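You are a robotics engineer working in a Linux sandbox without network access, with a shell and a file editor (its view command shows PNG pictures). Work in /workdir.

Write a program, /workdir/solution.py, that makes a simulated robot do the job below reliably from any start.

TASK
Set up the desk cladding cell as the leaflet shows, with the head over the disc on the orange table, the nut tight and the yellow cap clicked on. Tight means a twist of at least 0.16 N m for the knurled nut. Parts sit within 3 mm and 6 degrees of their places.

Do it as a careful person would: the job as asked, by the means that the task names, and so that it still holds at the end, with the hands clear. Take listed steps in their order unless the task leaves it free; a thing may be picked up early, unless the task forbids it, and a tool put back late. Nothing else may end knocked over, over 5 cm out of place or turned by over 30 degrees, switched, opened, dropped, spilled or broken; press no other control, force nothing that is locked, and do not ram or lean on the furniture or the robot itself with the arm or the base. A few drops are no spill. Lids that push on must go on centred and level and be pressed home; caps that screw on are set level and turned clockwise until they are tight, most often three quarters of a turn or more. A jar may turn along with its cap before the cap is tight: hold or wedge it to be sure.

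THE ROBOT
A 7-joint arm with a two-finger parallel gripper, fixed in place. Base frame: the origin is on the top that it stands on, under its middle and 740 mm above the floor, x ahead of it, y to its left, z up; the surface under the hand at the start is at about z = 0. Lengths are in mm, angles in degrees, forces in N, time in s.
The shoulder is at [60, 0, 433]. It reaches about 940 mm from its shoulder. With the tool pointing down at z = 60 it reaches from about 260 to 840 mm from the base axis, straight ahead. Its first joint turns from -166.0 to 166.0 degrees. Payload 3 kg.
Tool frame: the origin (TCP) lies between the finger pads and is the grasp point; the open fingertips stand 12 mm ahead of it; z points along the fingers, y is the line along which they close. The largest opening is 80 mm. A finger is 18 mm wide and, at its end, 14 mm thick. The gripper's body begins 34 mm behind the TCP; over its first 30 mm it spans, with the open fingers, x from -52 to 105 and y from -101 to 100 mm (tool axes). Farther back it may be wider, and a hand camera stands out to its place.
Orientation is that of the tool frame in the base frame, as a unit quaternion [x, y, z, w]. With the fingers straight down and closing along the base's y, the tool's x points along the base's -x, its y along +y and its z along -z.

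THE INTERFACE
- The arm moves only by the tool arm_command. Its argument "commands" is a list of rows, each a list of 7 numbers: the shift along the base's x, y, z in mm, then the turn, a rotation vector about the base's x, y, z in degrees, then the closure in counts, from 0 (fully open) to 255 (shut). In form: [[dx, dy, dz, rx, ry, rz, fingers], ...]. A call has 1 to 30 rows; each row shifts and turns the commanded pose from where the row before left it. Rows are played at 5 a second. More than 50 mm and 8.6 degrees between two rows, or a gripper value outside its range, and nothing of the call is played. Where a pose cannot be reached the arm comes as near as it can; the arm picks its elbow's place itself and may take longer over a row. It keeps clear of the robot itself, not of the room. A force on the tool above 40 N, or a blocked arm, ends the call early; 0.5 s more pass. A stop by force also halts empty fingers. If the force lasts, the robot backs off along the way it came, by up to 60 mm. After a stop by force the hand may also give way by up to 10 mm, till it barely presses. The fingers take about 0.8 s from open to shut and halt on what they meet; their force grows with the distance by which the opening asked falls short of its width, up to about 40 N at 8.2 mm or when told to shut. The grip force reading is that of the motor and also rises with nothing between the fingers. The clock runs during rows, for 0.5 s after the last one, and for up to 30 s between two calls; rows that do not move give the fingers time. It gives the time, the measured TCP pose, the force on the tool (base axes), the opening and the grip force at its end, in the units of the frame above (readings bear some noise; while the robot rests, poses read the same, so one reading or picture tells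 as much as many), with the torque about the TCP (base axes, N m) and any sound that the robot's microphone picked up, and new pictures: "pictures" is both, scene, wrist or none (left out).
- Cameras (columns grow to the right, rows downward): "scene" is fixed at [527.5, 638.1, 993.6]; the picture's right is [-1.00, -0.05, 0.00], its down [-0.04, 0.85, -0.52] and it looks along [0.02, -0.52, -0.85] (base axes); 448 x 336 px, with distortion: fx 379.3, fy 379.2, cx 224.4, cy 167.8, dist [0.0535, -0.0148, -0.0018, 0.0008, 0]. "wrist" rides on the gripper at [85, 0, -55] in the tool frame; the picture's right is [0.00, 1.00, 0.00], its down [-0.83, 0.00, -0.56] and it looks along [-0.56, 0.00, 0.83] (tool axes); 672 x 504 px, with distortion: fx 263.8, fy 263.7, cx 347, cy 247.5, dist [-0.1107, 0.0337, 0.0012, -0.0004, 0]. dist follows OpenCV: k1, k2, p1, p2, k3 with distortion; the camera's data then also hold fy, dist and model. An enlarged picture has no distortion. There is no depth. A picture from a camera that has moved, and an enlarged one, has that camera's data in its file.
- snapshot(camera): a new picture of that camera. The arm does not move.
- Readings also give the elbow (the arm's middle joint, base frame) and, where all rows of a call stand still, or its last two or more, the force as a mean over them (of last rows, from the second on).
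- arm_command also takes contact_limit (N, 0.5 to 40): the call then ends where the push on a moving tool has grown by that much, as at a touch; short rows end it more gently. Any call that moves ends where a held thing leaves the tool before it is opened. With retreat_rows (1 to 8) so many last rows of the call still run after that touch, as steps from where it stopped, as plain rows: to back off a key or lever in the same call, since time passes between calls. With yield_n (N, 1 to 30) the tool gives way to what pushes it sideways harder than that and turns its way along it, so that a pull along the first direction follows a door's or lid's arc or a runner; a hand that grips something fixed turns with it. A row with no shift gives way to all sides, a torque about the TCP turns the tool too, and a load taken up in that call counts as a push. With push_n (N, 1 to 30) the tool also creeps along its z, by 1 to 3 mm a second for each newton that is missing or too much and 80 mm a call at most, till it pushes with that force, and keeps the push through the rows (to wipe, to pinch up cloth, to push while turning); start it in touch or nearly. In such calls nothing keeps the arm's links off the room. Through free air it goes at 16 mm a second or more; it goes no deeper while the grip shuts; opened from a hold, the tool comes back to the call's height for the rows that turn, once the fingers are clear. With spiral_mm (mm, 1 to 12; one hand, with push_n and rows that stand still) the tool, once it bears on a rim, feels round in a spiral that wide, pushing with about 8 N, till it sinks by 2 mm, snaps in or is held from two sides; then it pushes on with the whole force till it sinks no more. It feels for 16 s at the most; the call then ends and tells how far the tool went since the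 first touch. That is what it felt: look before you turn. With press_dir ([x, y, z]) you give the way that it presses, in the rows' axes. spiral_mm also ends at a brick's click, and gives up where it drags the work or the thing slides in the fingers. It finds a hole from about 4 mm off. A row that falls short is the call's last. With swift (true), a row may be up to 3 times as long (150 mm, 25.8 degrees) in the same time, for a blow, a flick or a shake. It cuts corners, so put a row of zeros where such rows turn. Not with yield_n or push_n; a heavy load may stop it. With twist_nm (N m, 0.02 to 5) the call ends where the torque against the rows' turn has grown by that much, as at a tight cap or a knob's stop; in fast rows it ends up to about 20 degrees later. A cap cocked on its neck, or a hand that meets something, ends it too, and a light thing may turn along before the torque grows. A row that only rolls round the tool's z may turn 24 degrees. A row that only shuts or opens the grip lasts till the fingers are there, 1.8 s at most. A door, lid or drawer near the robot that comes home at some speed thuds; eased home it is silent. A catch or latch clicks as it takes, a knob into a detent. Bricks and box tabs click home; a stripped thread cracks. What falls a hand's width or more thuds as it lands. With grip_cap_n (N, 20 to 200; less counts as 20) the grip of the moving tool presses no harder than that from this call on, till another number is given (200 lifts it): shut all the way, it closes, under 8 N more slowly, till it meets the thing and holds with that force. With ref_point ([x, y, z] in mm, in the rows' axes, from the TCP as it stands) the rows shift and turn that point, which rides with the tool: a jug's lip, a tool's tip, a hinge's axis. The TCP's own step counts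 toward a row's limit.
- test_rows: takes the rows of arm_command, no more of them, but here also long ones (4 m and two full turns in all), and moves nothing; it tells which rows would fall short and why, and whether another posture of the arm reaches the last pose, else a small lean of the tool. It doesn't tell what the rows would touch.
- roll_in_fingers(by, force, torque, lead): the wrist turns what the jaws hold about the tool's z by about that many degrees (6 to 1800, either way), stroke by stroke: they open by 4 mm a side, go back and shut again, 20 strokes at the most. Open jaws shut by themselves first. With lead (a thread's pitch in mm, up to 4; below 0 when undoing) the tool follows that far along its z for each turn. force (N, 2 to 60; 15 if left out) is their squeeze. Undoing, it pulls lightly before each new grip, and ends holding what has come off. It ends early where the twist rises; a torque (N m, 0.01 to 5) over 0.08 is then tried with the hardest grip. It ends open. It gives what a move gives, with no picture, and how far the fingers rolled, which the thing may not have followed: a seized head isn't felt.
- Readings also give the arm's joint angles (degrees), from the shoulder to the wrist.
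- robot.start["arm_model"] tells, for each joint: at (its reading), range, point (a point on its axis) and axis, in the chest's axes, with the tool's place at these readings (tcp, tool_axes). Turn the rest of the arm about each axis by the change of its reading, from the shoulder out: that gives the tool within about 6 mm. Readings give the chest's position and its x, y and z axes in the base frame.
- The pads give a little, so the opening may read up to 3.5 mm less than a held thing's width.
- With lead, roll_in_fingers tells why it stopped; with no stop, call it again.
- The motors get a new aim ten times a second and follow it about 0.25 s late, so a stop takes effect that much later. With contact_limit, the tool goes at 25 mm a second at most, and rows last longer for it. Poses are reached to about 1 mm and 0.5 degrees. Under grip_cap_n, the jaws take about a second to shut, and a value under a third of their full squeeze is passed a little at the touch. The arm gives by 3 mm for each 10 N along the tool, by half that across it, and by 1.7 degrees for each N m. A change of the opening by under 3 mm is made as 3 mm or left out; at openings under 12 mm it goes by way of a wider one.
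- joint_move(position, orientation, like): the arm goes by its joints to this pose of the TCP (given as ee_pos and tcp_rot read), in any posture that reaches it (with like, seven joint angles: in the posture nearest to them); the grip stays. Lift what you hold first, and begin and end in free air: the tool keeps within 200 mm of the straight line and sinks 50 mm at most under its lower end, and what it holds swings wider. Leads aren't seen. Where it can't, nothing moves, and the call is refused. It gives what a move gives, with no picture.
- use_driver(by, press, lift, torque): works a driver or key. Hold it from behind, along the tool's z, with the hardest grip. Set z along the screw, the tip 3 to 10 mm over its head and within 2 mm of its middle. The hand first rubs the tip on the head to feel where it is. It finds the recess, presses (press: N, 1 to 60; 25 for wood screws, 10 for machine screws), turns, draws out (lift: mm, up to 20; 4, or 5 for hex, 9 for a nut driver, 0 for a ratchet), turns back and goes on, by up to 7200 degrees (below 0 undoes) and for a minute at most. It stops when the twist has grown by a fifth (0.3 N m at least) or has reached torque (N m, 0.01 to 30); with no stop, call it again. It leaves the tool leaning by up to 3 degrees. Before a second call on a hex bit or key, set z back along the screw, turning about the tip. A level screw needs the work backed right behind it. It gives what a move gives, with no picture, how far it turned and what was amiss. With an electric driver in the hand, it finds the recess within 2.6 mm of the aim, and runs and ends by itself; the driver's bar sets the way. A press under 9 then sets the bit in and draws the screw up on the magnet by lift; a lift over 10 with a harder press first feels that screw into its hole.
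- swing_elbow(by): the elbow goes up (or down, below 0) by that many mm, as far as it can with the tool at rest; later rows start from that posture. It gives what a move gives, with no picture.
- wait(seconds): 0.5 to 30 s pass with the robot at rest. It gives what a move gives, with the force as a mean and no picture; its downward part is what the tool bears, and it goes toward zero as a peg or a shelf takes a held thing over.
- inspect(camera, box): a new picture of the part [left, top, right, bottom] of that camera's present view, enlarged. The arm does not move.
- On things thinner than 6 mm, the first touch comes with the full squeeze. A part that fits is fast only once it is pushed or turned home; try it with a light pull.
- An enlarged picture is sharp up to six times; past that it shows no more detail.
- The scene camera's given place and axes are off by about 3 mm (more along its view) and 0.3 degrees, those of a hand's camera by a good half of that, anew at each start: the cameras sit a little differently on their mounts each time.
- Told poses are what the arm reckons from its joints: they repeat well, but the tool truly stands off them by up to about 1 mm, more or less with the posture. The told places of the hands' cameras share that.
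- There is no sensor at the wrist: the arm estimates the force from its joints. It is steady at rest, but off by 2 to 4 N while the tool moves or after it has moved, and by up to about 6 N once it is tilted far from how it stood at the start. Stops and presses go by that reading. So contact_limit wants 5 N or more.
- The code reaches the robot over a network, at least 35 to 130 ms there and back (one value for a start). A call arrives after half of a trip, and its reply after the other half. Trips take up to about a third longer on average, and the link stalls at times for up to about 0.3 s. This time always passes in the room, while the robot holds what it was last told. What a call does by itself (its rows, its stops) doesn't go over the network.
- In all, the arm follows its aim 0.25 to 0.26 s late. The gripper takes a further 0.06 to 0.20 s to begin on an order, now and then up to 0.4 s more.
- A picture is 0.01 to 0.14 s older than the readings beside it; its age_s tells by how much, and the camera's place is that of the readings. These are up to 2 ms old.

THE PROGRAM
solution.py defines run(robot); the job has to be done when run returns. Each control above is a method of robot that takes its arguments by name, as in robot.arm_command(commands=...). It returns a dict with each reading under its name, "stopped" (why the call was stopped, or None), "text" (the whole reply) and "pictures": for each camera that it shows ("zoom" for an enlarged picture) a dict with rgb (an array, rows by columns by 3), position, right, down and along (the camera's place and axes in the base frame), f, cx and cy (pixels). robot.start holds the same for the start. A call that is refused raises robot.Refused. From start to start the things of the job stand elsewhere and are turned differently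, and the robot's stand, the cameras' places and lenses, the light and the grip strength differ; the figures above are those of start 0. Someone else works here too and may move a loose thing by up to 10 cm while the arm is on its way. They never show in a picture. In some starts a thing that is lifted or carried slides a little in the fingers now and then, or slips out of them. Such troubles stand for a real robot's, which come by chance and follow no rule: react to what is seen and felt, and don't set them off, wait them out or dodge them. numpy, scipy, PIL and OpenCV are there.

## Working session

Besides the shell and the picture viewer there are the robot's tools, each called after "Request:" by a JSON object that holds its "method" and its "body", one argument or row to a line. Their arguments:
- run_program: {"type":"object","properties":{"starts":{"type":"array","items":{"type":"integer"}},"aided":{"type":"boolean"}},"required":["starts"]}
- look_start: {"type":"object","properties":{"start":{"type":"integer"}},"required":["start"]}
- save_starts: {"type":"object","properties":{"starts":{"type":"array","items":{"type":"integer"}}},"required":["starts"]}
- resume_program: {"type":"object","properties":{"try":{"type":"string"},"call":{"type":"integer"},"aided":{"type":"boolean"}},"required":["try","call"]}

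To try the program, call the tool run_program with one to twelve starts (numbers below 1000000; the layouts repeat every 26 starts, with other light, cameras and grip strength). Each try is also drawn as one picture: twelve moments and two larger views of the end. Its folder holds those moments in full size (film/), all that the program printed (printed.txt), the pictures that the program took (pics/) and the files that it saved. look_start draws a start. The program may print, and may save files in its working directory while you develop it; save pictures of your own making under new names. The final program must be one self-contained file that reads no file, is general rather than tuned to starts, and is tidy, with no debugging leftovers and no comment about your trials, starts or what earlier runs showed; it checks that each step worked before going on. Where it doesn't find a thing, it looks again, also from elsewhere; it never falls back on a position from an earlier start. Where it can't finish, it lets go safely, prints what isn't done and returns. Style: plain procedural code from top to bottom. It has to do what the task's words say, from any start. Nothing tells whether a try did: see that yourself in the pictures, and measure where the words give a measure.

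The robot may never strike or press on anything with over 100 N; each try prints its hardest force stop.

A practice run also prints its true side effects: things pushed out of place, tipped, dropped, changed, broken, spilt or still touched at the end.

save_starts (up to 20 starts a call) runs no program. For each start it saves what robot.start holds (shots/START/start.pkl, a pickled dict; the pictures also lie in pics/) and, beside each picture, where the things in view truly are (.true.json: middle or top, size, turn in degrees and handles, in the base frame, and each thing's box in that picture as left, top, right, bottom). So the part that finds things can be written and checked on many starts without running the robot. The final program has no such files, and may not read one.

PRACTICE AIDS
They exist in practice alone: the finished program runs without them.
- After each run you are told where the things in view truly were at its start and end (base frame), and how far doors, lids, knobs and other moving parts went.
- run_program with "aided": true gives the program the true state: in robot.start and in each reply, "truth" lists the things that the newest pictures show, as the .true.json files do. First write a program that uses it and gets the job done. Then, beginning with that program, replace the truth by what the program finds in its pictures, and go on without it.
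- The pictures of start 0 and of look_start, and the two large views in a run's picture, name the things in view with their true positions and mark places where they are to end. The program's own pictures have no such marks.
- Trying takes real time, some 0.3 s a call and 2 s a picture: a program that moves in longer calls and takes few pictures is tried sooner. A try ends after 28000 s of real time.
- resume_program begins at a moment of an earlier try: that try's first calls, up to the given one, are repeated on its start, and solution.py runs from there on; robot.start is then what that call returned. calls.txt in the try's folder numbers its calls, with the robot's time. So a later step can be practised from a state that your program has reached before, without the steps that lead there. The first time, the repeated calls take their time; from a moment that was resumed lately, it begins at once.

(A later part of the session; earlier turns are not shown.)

```bash
cd /workdir && ls && wc -l src/*
```

```text
build.py
build.sh
cellpar.pkl
cellpar2.pkl
dimfit.py
e1.py
e2.py
e3.py
e4.py
e5.py
ed.py
fake.py
fit2.py
fitcell.py
flt.py
geo.py
kin.py
lg.py
mkthings.py
mont.py
off.py
pics
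res.py
runs
shots
sol.py
solution.py
src
st.py
start0
t1.py
t10.py
t11.py
t12.py
t13.py
t14.py
t15.py
t16.py
t17.py
t18.py
t19.py
t2.py
t20.py
t21.py
t22.py
t23.py
t24.py
t25.py
t26.py
t27.py
t28.py
t29.py
t3.py
t30.py
t31.py
t32.py
t33.py
t34.py
t35.py
t36.py
t37.py
t38.py
t39.py
t4.py
t40.py
t41.py
t5.py
t6.py
t7.py
t8.py
t9.py
tmp
tri.py
vw.py
vw2.py
xlib.py
   48 src/05_debug.py
  202 src/10_geometry.py
  123 src/20_things.py
  275 src/30_arm.py
  101 src/40_pictures.py
  352 src/50_fitting.py
  192 src/60_planning.py
  307 src/70_handling.py
  222 src/80_job.py
 1822 total
```

```bash
cd /workdir && cat src/10_geometry.py src/20_things.py src/30_arm.py
```

```text
"""Sets up the desk cladding cell in the leaflet's order.

Every thing is a solid made of boxes and rods. Its edges are fitted to the hand camera's pictures,
grasps and paths are checked against a height map of the desk, and each part is measured once more
in the hand, over its place, and after it is let go. Lengths are in mm; poses are 4 x 4 matrices.
"""
from collections import namedtuple
from contextlib import suppress
from functools import lru_cache
from itertools import islice, product
from types import SimpleNamespace

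import cv2
import numpy as np
from scipy.fft import fft2, ifft2
from scipy.linalg import block_diag
from scipy.ndimage import gaussian_filter
from scipy.spatial.transform import Rotation


class Trouble(Exception):
    """A step did not go as it should."""


Seat = namedtuple("Seat", "host at depth drop")
S = SimpleNamespace()
X, Y, Z = np.eye(3)


# ---------------------------------------------------------------- poses and solids

def turn(axis, degrees):
    return Rotation.from_rotvec(np.radians(degrees) * np.asarray(axis, float)).as_matrix()


def pose(position=(0, 0, 0), rotation=None):
    T = np.eye(4)
    T[:3, 3] = position
    if rotation is not None:
        T[:3, :3] = rotation
    return T


def nudge(step):
    """The pose of a small step: a shift, then a rotation vector in degrees."""
    return pose(step[:3], turn(step[3:], 1))


def about(centre, step):
    return pose(centre) @ nudge(step) @ pose(-centre)


def lifted(T, height):
    return pose(Z * height) @ T


def apply(T, points):
    return np.asarray(points, float) @ T[:3, :3].T + T[:3, 3]


def unapply(T, points):
    return (np.asarray(points, float) - T[:3, 3]) @ T[:3, :3]


def unit(v):
    return v / (np.linalg.norm(v, axis=-1, keepdims=True) + 1e-9)


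def angle(u, v):
    return np.degrees(np.arccos(np.clip(unit(u) @ unit(v), -1, 1)))


def rotation_between(A, B):
    """The rotation vector, in degrees and base axes, that turns pose A into pose B."""
    return Rotation.from_matrix(B[:3, :3] @ A[:3, :3].T).as_rotvec(degrees=True)


def swing(u, v):
    """The least rotation that takes direction u to direction v."""
    axis = np.cross(u, v)
    if np.linalg.norm(axis) < 1e-6:
        axis = np.cross(u, X if abs(u[0]) < 0.9 else Y)
    return turn(unit(axis), angle(u, v))


def box(x, y, z0, z1, a, b, a1=None, b1=None, cut=False):
    """An upright box with half sizes a, b at its foot and a1, b1 at its top; a cut one is a hole."""
    return False, x, y, z0, z1, a, b, a1 or a, b1 or b, cut


def rod(x, y, z0, z1, r, r1=None, cut=False):
    return True, x, y, z0, z1, r, r, r1 or r, r1 or r, cut


def distance(shape, points):
    """Signed distance of points from a solid, below zero inside."""
    x, y, z = np.moveaxis(np.asarray(points, np.float32), -1, 0)
    solid = np.full(x.shape, 1e4, np.float32)
    hollow = solid.copy()
    for is_rod, cx, cy, z0, z1, a, b, a1, b1, cut in shape:
        dz = np.maximum(z0 - z, z - z1)
        if (a, b) != (a1, b1):
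            share = np.clip((z - z0) / (z1 - z0), 0, 1)
            a, b = a + (a1 - a) * share, b + (b1 - b) * share
        if is_rod:
            side = np.hypot(x - cx, y - cy) - a
            outside = np.maximum(side, 0) ** 2
        else:
            dx, dy = np.abs(x - cx) - a, np.abs(y - cy) - b
            side, outside = np.maximum(dx, dy), np.maximum(dx, 0) ** 2 + np.maximum(dy, 0) ** 2
        d = np.sqrt(outside + np.maximum(dz, 0) ** 2) + np.minimum(np.maximum(side, dz), 0)
        if cut:
            hollow = np.minimum(hollow, d)
        else:
            solid = np.minimum(solid, d)
    return np.maximum(solid, -hollow)


@lru_cache(None)
def skin(shape, step):
    """Points about a step apart on the faces of a solid, its holes taken as filled."""
    def spread(lo, hi):
        return np.linspace(lo, hi, int(np.ceil((hi - lo) / step)) + 1)

    points = []
    for is_rod, x, y, z0, z1, a0, b0, a1, b1, cut in shape:
        for z in [] if cut else spread(z0, z1):
            a, b = np.interp(z, (z0, z1), (a0, a1)), np.interp(z, (z0, z1), (b0, b1))
            if is_rod:
                rings = [(r, spread(0, 2 * np.pi * r) / r) for r in (spread(0.1, a) if z in (z0, z1) else [a])]
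                u, v = np.concatenate([[r * np.cos(phi), r * np.sin(phi)] for r, phi in rings], 1)
            else:
                u, v = np.meshgrid(spread(-a, a), spread(-b, b))
                keep = (np.abs(u) == a) | (np.abs(v) == b) | (z in (z0, z1))
                u, v = u[keep], v[keep]
            points.append(np.stack([x + u, y + v, np.full(len(u), z)], 1))
    return np.concatenate(points)


@lru_cache(None)
def middle(shape):
    points = skin(shape, 6)
    return (points.min(0) + points.max(0)) / 2


@lru_cache(None)
def radius(shape):
    return np.linalg.norm(skin(shape, 6) - middle(shape), axis=1).max()


def hidden(shape, points, eye):
    """Which points the solid hides from the eye, all in the solid's own frame."""
    length = np.linalg.norm(eye - points, axis=1)
    ray = unit(eye - points)
    along = np.full(len(points), 0.5)
    hit = np.zeros(len(points), bool)
    live = np.arange(len(points))
    for _ in range(70):
        if not len(live):
            break
        d = distance(shape, points[live] + ray[live] * along[live, None])
        hit[live[d < -0.2]] = True
        along[live] += np.maximum(d, np.minimum(0.5 + 0.1 * along[live], 2))
        live = live[(d >= -0.2) & (along[live] < length[live])]
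    return hit


def edges(shape, eye, step):
    """Points on the edges and outlines of a solid that the eye sees, and the edges' directions."""
    points, directions = [], []

    def add_line(p, q):
        p, q = np.array(p, float), np.array(q, float)
        n = int(np.clip(np.linalg.norm(q - p) / step, 3, 50))
        points.append(p + (np.arange(n)[:, None] + 0.5) / n * (q - p))
        directions.append(np.tile(unit(q - p), (n, 1)))

    for is_rod, x, y, z0, z1, a0, b0, a1, b1, cut in shape:
        for z, a, b in (z0, a0, b0), (z1, a1, b1):
            if is_rod:
                phi = np.linspace(0, 2 * np.pi, int(np.clip(2 * np.pi * a / step, 10, 120)), endpoint=False)
                points.append(np.stack([x + a * np.cos(phi), y + a * np.sin(phi), np.full(len(phi), z)], 1))
                directions.append(np.stack([-np.sin(phi), np.cos(phi), np.zeros(len(phi))], 1))
            else:
                for s in -1, 1:
                    add_line([x - a, y + s * b, z], [x + a, y + s * b, z])
                    add_line([x + s * a, y - b, z], [x + s * a, y + b, z])
        if is_rod:
            ratio = (a0 + (a1 - a0) * (eye[2] - z0) / (z1 - z0)) / (np.hypot(eye[0] - x, eye[1] - y) + 1e-6)
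            sides = [] if cut or abs(ratio) > 0.98 else [-np.arccos(ratio), np.arccos(ratio)]
            phi = np.arctan2(eye[1] - y, eye[0] - x) + np.array(sides)
            corners = zip(np.cos(phi), np.sin(phi))
        else:
            corners = (-1, -1), (-1, 1), (1, -1), (1, 1)
        for u, v in corners:
            add_line([x + u * a0, y + v * b0, z0], [x + u * a1, y + v * b1, z1])
    points, directions = np.concatenate(points), np.concatenate(directions)
    keep = np.abs(distance(shape, points)) < 0.15
    keep[keep] = ~hidden(shape, points[keep], eye)
    return points[keep], directions[keep]


# ---------------------------------------------------------------- the kit and the robot's hand
# The cell's frame: origin under the middle of its plate, x toward the post's side, y toward the disc's.

def rail(x, y, foot, along_x):
    def piece(z0, z1, length, width, mouth, cut):
        sizes = (length, width, length, mouth) if along_x else (width, length, mouth, length)
        return box(x, y, foot + z0, foot + z1, *sizes, cut=cut)

    return piece(0, 16, 89.6, 7.4, 7.4, False), piece(0, 12, 86.4, 2.8, 2.8, True), piece(12, 16, 86.4, 2.8, 4.4, True)


RACK_SLOTS = [pose([15, -172 - 56 * i, 6]) for i in range(4)]
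TUBE = np.array([100, 312.5, 90.5])
TABLE_AND_POST = (box(-22, 0, 30, 44, 50, 80), rod(-22, 38, 38, 44, 28.7, cut=True), box(-22, -42, 38, 44, 28.7, 22.7, cut=True),
                  rod(58, 38, 8, 16, 22), rod(58, 38, 16, 100, 17), box(58, 38, 100, 141, 8, 8),
                  box(58, 38, 141, 143.5, 8, 8, 6, 6), rod(58, 38, 143.5, 158, 3.95))
SHAPES = {
    "cell": TABLE_AND_POST,
    "plate": (*TABLE_AND_POST, box(0, 0, 0, 8, 107.5, 116), *rail(98, 0, 8, False), *rail(-98, 0, 8, False),
              *rail(0, 105, 8, True), *rail(0, -105, 8, True)),
    "rack": (box(15, -255.5, 0, 6, 95, 104.3), *(p for T in RACK_SLOTS for p in rail(*T[:3, 3], True))),
    "holder": (box(100, 243, 0, 14, 32, 98), rod(*TUBE[:2], 14, TUBE[2], 21), rod(*TUBE[:2], 14, TUBE[2], 17.2, cut=True),
               rod(100, 176.5, 4, 14, 14.6, cut=True), rod(100, 244.5, 4, 14, 11.6, cut=True)),
    "leaflet": (box(0, 0, 0, 297, 1, 210),),
    "wall": (box(470, 100, 1496, 1500, 50, 900),),
    "stand": (box(-22, 45, 60, 100, 180, 172), rod(60, 0, 100, 500, 72), box(-20, 0, 100, 250, 80, 95),
              rod(-160, 170, 100, 1000, 45)),
    "disc": (rod(0, 0, 0, 18, 27.8),),
    "block": (box(0, 0, 0, 24, 22, 28), box(0, 12, 20, 24, 13.5, 8, cut=True), box(0, -12, 20, 24, 13.5, 8, cut=True)),
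    "collar": (rod(0, 0, 0, 22, 17), rod(0, 0, 0, 22, 12, cut=True)),
    "arm": (box(0, 0, 0, 22, 22, 62), box(0, 40, 0, 22, 8.35, 8.35, cut=True), rod(0, -40, 0, 22, 16.5, cut=True)),
    "nut": (rod(0, 0, 0, 15, 13.85), rod(0, 0, 0, 15, 4.3, cut=True)),
    "nozzle": (rod(0, 0, 0, 52, 4.2, 16), rod(0, 0, 52, 74, 16), rod(0, 0, 74, 86, 20.9), rod(0, 0, 56, 86, 11.9, cut=True)),
    "body": (rod(0, 0, 0, 10, 11), rod(0, 0, 10, 48, 21.9), rod(0, 0, 37, 48, 14.45, cut=True), rod(0, 0, 0, 37, 6.9, cut=True)),
    "lens": (rod(0, 0, 0, 10, 14), rod(0, 0, 10, 35, 18), rod(0, 0, 35, 44, 5.1)),
    "cap": (rod(0, 0, 0, 14.5, 9.5), rod(0, 0, 14.5, 16, 9.5, 8), rod(0, 0, 0, 11, 5.3, cut=True)),
    "guard": (box(0, 0, 0, 52, 85, 1.88),),
}
PANELS = ["panel 1", "panel 2", "panel 3"]
SHAPES.update({name: (box(0, 0, 0, 125, 85, 1.88),) for name in PANELS})
SHEETS = PANELS + ["guard"]
FIXED = ["cell", "plate", "rack", "holder", "wall"]
ROOM = ["stand", "wall"]
ROUND = ["disc", "collar", "nut", "nozzle", "body", "lens", "cap"]
REVERSIBLE = ["collar", "arm", "nut"]
LOOSE = ["disc", "block", "collar", "arm", "nut", "nozzle", "body", "lens", "cap"]

# The hollows by which one end of a part is told from the other.
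MARKS = {"disc": (rod(0, 0, 17.9, 18, 17),), "cap": (rod(0, 0, 0, 0.1, 5.6),),
         "block": (box(0, 12, 23.9, 24, 13.5, 8), box(0, -12, 23.9, 24, 13.5, 8))}
SHAPES.update({f"mark of {name}": shape for name, shape in MARKS.items()})

# The ways a part can rest on the desk, as rotation vectors; upright comes first.
UPRIGHT, ON_SIDE, ON_END, ON_HEAD = (0, 0, 0), (0, 90, 0), (90, 0, 0), (0, 180, 0)
ON_CONE, TIP_UP = (0, 77.3, 0), (0, 102, 0)
RESTS = {"disc": [UPRIGHT, ON_SIDE], "block": [UPRIGHT, ON_HEAD, ON_SIDE, ON_END], "collar": [UPRIGHT, ON_SIDE],
         "arm": [UPRIGHT, ON_SIDE], "nut": [UPRIGHT, ON_SIDE], "nozzle": [UPRIGHT, ON_CONE, ON_HEAD],
         "body": [UPRIGHT, ON_SIDE, ON_HEAD], "lens": [UPRIGHT, ON_SIDE], "cap": [UPRIGHT, ON_SIDE, ON_HEAD]}
LEANING = {"nozzle": [ON_SIDE, TIP_UP]}

# Bounds of redness, blueness and brightness against the picture's own, in logarithms.
ANY = -9, 9
COLOURS = {"disc": ((-0.05, 0.25), (-0.25, 0.05), ANY), "block": ((-0.13, 0.15), (-0.2, 0.1), (-1.1, 9)),
           "collar": ((-0.15, 0.08), (-0.08, 0.14), (-0.85, 9)), "arm": ((0.2, 9), (-0.15, 0.25), ANY),
           "nut": ((-0.05, 0.3), (-0.9, -0.1), ANY), "nozzle": ((0.07, 0.5), (-0.5, 0), ANY),
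           "body": ((-9, -0.08), (0.17, 9), ANY), "lens": ((-0.18, 0.15), (-0.1, 0.22), (-9, -0.45)),
           "cap": ((-0.05, 0.28), (-9, -0.3), ANY)}

# Where the pads' middle may hold a part: x, y, z, the turn of the jaws from the part's y, their width, and a cost.
# A rough grip serves only to set the part aside.
ROUGH = 5
GRIPS = {
    "disc": [(0, 0, 17, 0, 55.6, 0), (0, 0, 20.5, 0, 55.6, 0.5)],
    "block": [(0, 0, z, spin, width, cost) for z, cost in ((18, 0), (21.5, 0.3), (12, 1)) for spin, width in ((90, 44), (0, 56))],
    "collar": [(0, 0, 19, 0, 34, 0), (0, 0, 14, 0, 34, 0), (0, 0, 22, 0, 34, 0.8)],
    "arm": [(0, y, z, spin, 44, abs(y - 10) / 25 + (z - 13) / 8) for y in (10, 28, -10, 46, -30) for z in (13, 16, 22)
            for spin in (90, 270)] + [(0, -57.9, 13, spin, 8.2, ROUGH) for spin in (0, 180)],
    "nut": [(0, 0, 11.5, 0, 27.7, 0), (0, 0, 15, 0, 27.7, 0.5), (0, 0, 7.5, 0, 27.7, 0.5)],
    "nozzle": [(0, 0, 85, 0, 41.8, 0), (0, 0, 80, 0, 41.8, 0), (0, 0, 88, 0, 41.8, 0.6), (0, 0, 60, 0, 32, 0)],
    "body": [(0, 0, 36, 0, 43.8, 0), (0, 0, 28, 0, 43.8, 0.2), (0, 0, 44, 0, 43.8, 0.5)],
    "lens": [(0, 0, 27, 0, 36, 0), (0, 0, 23, 0, 36, 0.3), (0, 0, 33, 0, 36, 0.8)],
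    "cap": [(0, 0, 11.5, 0, 19, 0), (0, 0, 15, 0, 19, 0.8), (0, 0, 7.5, 0, 19, 0.8)],
}
GRIPS.update({name: GRIPS[name] + [(x, 0, height, 0, GRIPS[name][0][4], ROUGH if name == "nut" else 2) for x in (-5.5, 5.5)]
              for name, height in (("collar", 19), ("nut", 15), ("cap", 15))})
GRIPS.update({name: GRIPS[name] + [(x, y, top - z, spin, width, ROUGH) for x, y, z, spin, width, _ in GRIPS[name]]
              for name, top in (("disc", 18), ("block", 24), ("cap", 16))})
GRIPS.update({name: [(x, 0, SHAPES[name][0][4] - depth, 0, 4, abs(x) / 25 + (18 - depth) / 25)
                     for x in range(-70, 71, 10) for depth in (18, 9, 4)] for name in SHEETS})

# Seats: the thing that takes a part, the part's pose on it, how far it goes in, and from how high it may be let go.
SEATS = {
    "disc": ("cell", pose([-22, 38, 38]), 6, 0), "block": ("cell", pose([-22, -42, 38], turn(Z, 90)), 6, 0),
    "collar": ("cell", pose([58, 38, 100]), 58, 12), "arm": ("cell", pose([18, 38, 122], turn(Z, -90)), 36, 0),
    "nut": ("cell", pose([58, 38, 144]), 14, 0), "nozzle": ("arm", pose([0, -40, -52]), 74, 9),
    "body": ("nozzle", pose([0, 0, 76]), 10, 0), "lens": ("body", pose([0, 0, 38]), 10, 0),
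    "cap": ("lens", pose([0, 0, 35]), 9, 0),
    "panel 1": ("plate", pose([0, 105, 8]), 16, 0), "panel 2": ("plate", pose([98, 0, 8], turn(Z, 90)), 16, 0),
    "panel 3": ("plate", pose([0, -105, 8]), 16, 0), "guard": ("plate", pose([-98, 0, 8], turn(Z, 90)), 16, 12.5),
}
SEATS = {name: Seat(*entry) for name, entry in SEATS.items()}
LAST_BIT = {"nut": 7, "cap": 3}
# The arm sags in its play and the nut drags it round; the head's parts make up for that within their own play.
TOWARD_POST = {"body": (1.3, -0.7), "lens": (1.1, -0.6)}
IN_TUBE = Seat("holder", pose(TUBE - 74 * Z), 74, 30)
IN_RACK = [Seat("rack", slot, 16, 0) for slot in RACK_SLOTS]

WOBBLY_NOZZLE = (rod(0, 0, 0, 92, 28),)

PALM = (box(0, 0, -105, -34, 31, 101, 20, 101),)
HAND = PALM + (box(-41, 0, -83, -44, 11, 17), box(90, 0, -82, -46, 17, 13), box(52, 0, -98, -68, 24, 5),
               rod(0, 0, -165, -105, 45), box(0, -60, -147, -105, 36, 27))
PAD, JAW_ROOM = 3, 11
REGRASP = 4
DOWN = np.diag([-1.0, 1.0, -1.0])


def fingers(opening):
    pieces = (-6, 12, 0, 14.3, 9), (-15, -6, 9, 19, 10), (-24, -15, 14, 24.5, 10.5), (-34, -24, 12, 24.5, 11)
    return tuple(box(0, side * (round(opening) + inner + outer) / 2, z0, z1, width, (outer - inner) / 2)
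                 for side in (-1, 1) for z0, z1, inner, outer, width in pieces)


# ---------------------------------------------------------------- the arm's joints

def learn_arm(start):
    model, origin, axes = start["arm_model"], np.array(start["chest position"]), np.array(start["chest axes"])
    S.rest = np.radians(model["at"])
    S.low, S.high = np.radians(np.array(model["range"]) + [4, -4]).T
    S.low[3] = np.radians(33)
    S.pivots, S.axes = np.array(model["point"]) @ axes + origin, unit(np.array(model["axis"]) @ axes)
    S.rest_tool = pose(np.array(model["tcp"]) @ axes + origin,
                       Rotation.from_matrix((np.array(model["tool_axes"]) @ axes).T).as_matrix())
    S.shoulder = S.pivots[0]


def forward(joints):
    """Tool poses, and the joints' pivots and axes, for rows of joint angles."""
    n = len(joints)
    R, shift = np.tile(np.eye(3), (n, 1, 1)), np.zeros((n, 3))
    pivots, axes = np.empty((n, 7, 3)), np.empty((n, 7, 3))
    for j in range(7):
        pivots[:, j], axes[:, j] = R @ S.pivots[j] + shift, R @ S.axes[j]
        K, a = np.cross(np.eye(3), S.axes[j]), (joints[:, j] - S.rest[j])[:, None, None]
        R = R @ (np.eye(3) + np.sin(a) * K + (1 - np.cos(a)) * (K @ K))
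        shift = pivots[:, j] - R @ S.pivots[j]
    T = np.tile(np.eye(4), (n, 1, 1))
    T[:, :3, :3], T[:, :3, 3] = R, shift
    return T @ S.rest_tool, pivots, axes


def inverse(tools, joints):
    """Joint angles near the given ones for each tool pose, and whether they reach it."""
    joints, left = np.clip(joints, S.low, S.high), np.arange(len(tools))
    for _ in range(25):
        T, pivots, axes = forward(joints[left])
        twist = Rotation.from_matrix(tools[left, :3, :3] @ T[:, :3, :3].transpose(0, 2, 1)).as_rotvec()
        error = np.concatenate([(tools[left, :3, 3] - T[:, :3, 3]) / 300, twist], 1)
        J = np.concatenate([np.cross(axes, T[:, None, :3, 3] - pivots) / 300, axes], 2)
        off = np.linalg.norm(error, axis=1) > 0.002
        left, error, J = left[off], error[off], J[off]
        if not len(left):
            break
        for _ in range(2):
            step = (J @ np.linalg.solve(J.transpose(0, 2, 1) @ J + 5e-4 * np.eye(6), error[..., None]))[..., 0]
            J = J * ~((joints[left] <= S.low) & (step < 0) | (joints[left] >= S.high) & (step > 0))[..., None]
        joints[left] = np.clip(joints[left] + step / np.maximum(1, np.abs(step).max(1, keepdims=True) / 0.4), S.low, S.high)
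    return joints, ~np.isin(np.arange(len(tools)), left)


def awkwardness(joints):
    room = np.degrees(np.minimum(joints - S.low, S.high - joints))
    return (1.2 * joints[..., 2] ** 2 + 0.4 * joints[..., 4] ** 2
            + (np.maximum(0, 1 - room / [15, 10, 15, 12, 15, 15, 25]) ** 2).sum(-1))


def postures(tools, ground, rise=0):
    """The easiest joint angles for each tool pose and their awkwardness, infinite where there are none.

    The tool must also be able to go straight up from there by the rise.
    """
    seeds = np.radians([[-1.2 * swung, 15, swung, 115, 0, 45, 0] for swung in (0, -45, 45)]
                       + [[0, 20, 0, 150, flipped, 0, 0] for flipped in (-140, 140)])
    tools = np.repeat(tools, len(seeds), 0)
    start, reach = np.tile(seeds, (len(tools) // len(seeds), 1)), tools[:, :2, 3] - S.shoulder[:2]
    start[:, 0] += np.arctan2(reach[:, 1], reach[:, 0])
    spin = forward(start)[0][:, :3, :3].transpose(0, 2, 1) @ tools[:, :3, :3]
    roll, midway = np.arctan2(spin[:, 1, 0] - spin[:, 0, 1], spin[:, 0, 0] + spin[:, 1, 1]), (S.low[6] + S.high[6]) / 2
    start[:, 6] = (roll - midway + np.pi) % (2 * np.pi) + midway - np.pi
    joints, good = inverse(tools, start)
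    good &= arm_room(ground, joints) > 0
    cost = np.full(len(tools), np.inf)
    if good.any():
        above, reached = inverse(lifted(tools[good], rise), joints[good])
        reached &= np.abs(above - joints[good]).max(1) < 0.7
        cost[good] = np.where(reached, np.maximum(awkwardness(joints[good]), awkwardness(above)), np.inf)
    best = len(seeds) * np.arange(len(tools) // len(seeds)) + cost.reshape(-1, len(seeds)).argmin(1)
    return joints[best], cost[best]


# ---------------------------------------------------------------- room to move

MAP_CORNER, MAP_SIZE = np.array([-700, -1100]), (960, 1104)


def grow(heights, cells):
    return cv2.dilate(heights, cv2.getStructuringElement(cv2.MORPH_ELLIPSE, (2 * cells + 1, 2 * cells + 1)))


def map_index(points, pitch=2):
    index = ((points[..., :2] - MAP_CORNER) / pitch).astype(int)
    return tuple(np.clip(index[..., k], 0, MAP_SIZE[k] * 2 // pitch - 1) for k in (0, 1))


def height_map(without=(), floor=0):
    """Heights of all known things on a 2 mm grid, widened by 2, 6 and 14 mm and by the arm's girth."""
    heights = np.full(MAP_SIZE, floor, np.float32)
    for name, T in S.things.items():
        if name not in without and name != S.held:
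            shape = WOBBLY_NOZZLE if name == "nozzle" and T[2, 2] > 0.9 and T[2, 3] < 10 else SHAPES[name]
            points = apply(T, skin(shape, 4 if name in ROOM + ["leaflet"] else 1.4))
            np.maximum.at(heights, map_index(points), points[:, 2])
    tight = grow(heights, 1)
    wide = grow(tight, 2)
    coarse = heights.reshape(MAP_SIZE[0] // 4, 4, -1, 4).max((1, 3))
    girth = np.max([grow(coarse, cells) + rise for cells, rise in ((8, 22), (7, 42), (5, 57), (3, 63))], 0)
    return SimpleNamespace(bare=heights, tight=tight, wide=wide, roomy=grow(wide, 4), girth=girth)


def headroom(heights, poses, points):
    """For each pose, how far the points that ride with it stay above the heights."""
    points, poses, gaps = points.astype(np.float32), poses.astype(np.float32), []
    for some in np.array_split(poses, 1 + len(poses) // 30):
        world = points @ some[:, :3, :3].transpose(0, 2, 1) + some[:, None, :3, 3]
        gaps.append((world[..., 2] - heights[map_index(world)]).min(1))
    return np.concatenate(gaps)


def arm_room(ground, joints):
    """How far the wrist, the forearm and the elbow stay above the things on the desk."""
    T, pivots, axes = forward(joints)
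    wrist, side, back = pivots[:, 5], axes[:, 5], -axes[:, 4]
    balls = np.stack([T[:, :3, 3] - 205 * T[:, :3, 2], wrist, wrist + 70 * side, wrist + 60 * (side + back),
                      wrist + 50 * side + 130 * back, wrist + 25 * side + 200 * back, wrist + 270 * back, pivots[:, 3]], 1)
    own_base = np.linalg.norm(balls[..., :2] - S.shoulder[:2], axis=-1) < 230
    own_base[:, :5] = False
    return np.where(own_base, 99, balls[..., 2] - ground.girth[map_index(balls, 8)]).min(1)


def arm_solids():
    """The links of the arm as rods, each with its pose."""
    (tool,), (pivots,), _ = forward(S.joints[None])
    ends = S.shoulder * [1, 1, 0], S.shoulder, pivots[3], pivots[5], tool[:3, 3] - 190 * tool[:3, 2]
    return {f"link {k}": ((rod(0, 0, -50, 50 + round(np.linalg.norm(last - first), -1), 72),), pose(first, swing(Z, last - first)))
            for k, (first, last) in enumerate(zip(ends, ends[1:]))}


def carried_points():
    points = [skin(HAND, 14), skin(fingers(S.opening), 10)]
    if S.held:
        points.append(apply(S.in_hand, skin(SHAPES[S.held], 9)))
    return np.concatenate(points)


# ---------------------------------------------------------------- moving

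def note(reply):
    """Keeps the readings of a reply."""
    S.tool = pose(reply["ee_pos"], Rotation.from_quat(reply["tcp_rot"]).as_matrix())
    S.joints, S.opening, S.force = np.radians(reply["joint angles"]), reply["opening"], np.array(reply["force"])
    S.heard += str(reply.get("heard", ""))
    dbg_reply(reply)  #DBG
    return reply


def play(rows, **options):
    """Plays rows, and keeps track of the pose that the arm is told to hold."""
    for first in range(0, len(rows), 30):
        batch = np.array(rows[first:first + 30], float)
        reply = note(S.robot.arm_command(commands=[[*row, S.closure] for row in batch.tolist()], **options))
        for row in batch:
            S.aim = about(S.aim[:3, 3], row) @ S.aim
        if reply["stopped"] or "push_n" in options or "out of reach" in reply["text"]:
            S.aim = S.tool
            break
    return reply


def steps_between(first, last, stride):
    step = np.concatenate([last[:3, 3] - first[:3, 3], rotation_between(first, last)])
    n = int(max(np.linalg.norm(step[:3]) / stride, np.linalg.norm(step[3:]) / 6)) + 1
    return [step / n] * n


def off_by(tool):
    return np.linalg.norm(tool[:3, 3] - S.tool[:3, 3]), np.linalg.norm(rotation_between(S.tool, tool))


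def check_arrival(tool, reply):
    if S.held and S.opening < S.held_width - 2:
        raise Trouble(f"the {S.held} slipped in the fingers")
    if reply["stopped"] or max(off_by(tool)) > 4:
        raise Trouble(f"the arm stopped {off_by(tool)[0]:.0f} mm short: {reply['stopped']}")


def line(*tools, stride=25, **options):
    """Goes through the poses in straight lines."""
    rows = [row for first, last in zip((S.aim,) + tools, tools) for row in steps_between(first, last, stride)]
    check_arrival(tools[-1], play(rows, **options))


def closure_for(opening):
    return int(round(255 * (1 - np.clip(opening, 0, 80) / 80.2)))


def set_jaws(opening):
    S.closure = closure_for(opening)
    play([np.zeros(6)] * 2)


def by_joints(tool, joints, halvings=3):
    """Goes to a pose in the given posture. A way that the robot refuses is taken in halves."""
    try:
        reply = note(S.robot.joint_move(position=tool[:3, 3].tolist(), like=np.degrees(joints).tolist(),
                                        orientation=Rotation.from_matrix(tool[:3, :3]).as_quat().tolist()))
    except S.robot.Refused:
        log("   refused", halvings, np.degrees(S.joints).round(), np.degrees(joints).round())  #DBG
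        if not halvings:
            return line(tool)
        halfway = (S.joints + joints) / 2
        by_joints(forward(halfway[None])[0][0], halfway, halvings - 1)
        return by_joints(tool, joints, halvings - 1)
    log("   posture off", np.degrees(S.joints - joints).round()) if np.abs(S.joints - joints).max() > 0.2 else 0  #DBG
    S.aim = tool if max(off_by(tool)) < 2 else S.tool
    check_arrival(tool, reply)


def sweep(first, last):
    """Joint angles at short steps along the way between two postures."""
    return np.linspace(first, last, int(np.abs(last - first).max() / 0.03) + 2)


def straight_up(tool, joints):
    """Poses from this one upward, as far as the arm gets, each with its joint angles."""
    way = [(tool, joints)]
    while tool[2, 3] < 430:
        tool = lifted(tool, 45)
        (joints,), (good,) = inverse(tool[None], joints[None])
        if not good or np.abs(joints - way[-1][1]).max() > 0.35:
            break
        way.append((tool, joints))
    return way


def climb(way, ground, points):
    """A way that gets higher than the straight one, found by trying small swerves, leans and swings of the elbow."""
    ways = [way[:k + 1] for k in range(len(way))]
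    for _ in range(40):
        ways.sort(key=lambda way: 30 * awkwardness(way[-1][1]) + 4 * len(way) - way[-1][0][2, 3])
        if ways[0][-1][0][2, 3] > 380:
            break
        parents = [ways[int(k) % len(ways)] for k in S.chance.exponential(12, 120)]
        steps = S.chance.normal([0, 0, 22, 0, 0, 0], [20, 20, 16, 5, 5, 4], (120, 6)) * S.chance.uniform(0.3, 1.3, (120, 1))
        tools = np.array([about(way[-1][0][:3, 3], step) @ way[-1][0] for way, step in zip(parents, steps)])
        before = np.array([way[-1][1] for way in parents])
        after, good = inverse(tools, before + S.chance.normal(0, 0.12, before.shape))
        good &= (np.abs(after - before).max(1) < 0.4) & (arm_room(ground, after) > 0)
        for share in 1, 0.65, 0.3:
            between = forward(before[good] + share * (after - before)[good])[0]
            good[good] = headroom(ground.wide, between, points) > 4
        ways += [parents[k] + [(tools[k], after[k])] for k in np.flatnonzero(good)]
    return ways[0]


def crossing(ups, downs, ground, points):
    """The stops of the lowest clear way from the foot of one way up to the foot of another, or None."""
    cramped = arm_room(ground, S.joints[None])[0] <= 5
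    for i, j in sorted(np.ndindex(len(ups), len(downs)), key=sum):
        path = sweep(ups[i][1], downs[j][1])
        poses, clear = forward(path)[0], arm_room(ground, path) > 5
        if clear[clear[:12].argmax() * cramped:].all() and headroom(ground.roomy, poses, points).min() > 18:
            length = np.linalg.norm(np.diff(poses[:, :3, 3], axis=0), axis=1).sum()
            between = np.linspace(0, len(path) - 1, int(length / 350) + 2)[1:-1].astype(int)
            log("travel", i, j, "to", downs[0][0][:3, 3], "q", np.degrees(downs[0][1]).round())  #DBG
            return ups[1:i + 1] + [(poses[k], path[k]) for k in between] + downs[j::-1]


def travel(tool, joints, ground):
    """Goes by the joints to a pose in free air: up, across as low as is clear, and down."""
    points, ends = carried_points(), (straight_up(S.tool, S.joints), straight_up(tool, joints))
    stops = crossing(*ends, ground, points)
    for _ in range(3):
        log("climbing") if not stops else 0  #DBG
        stops = stops or crossing(*[climb(way, ground, points) for way in ends], ground, points)
    if not stops:
        raise Trouble("there is no clear way for the arm")
    for stop in stops:
        by_joints(*stop)
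```

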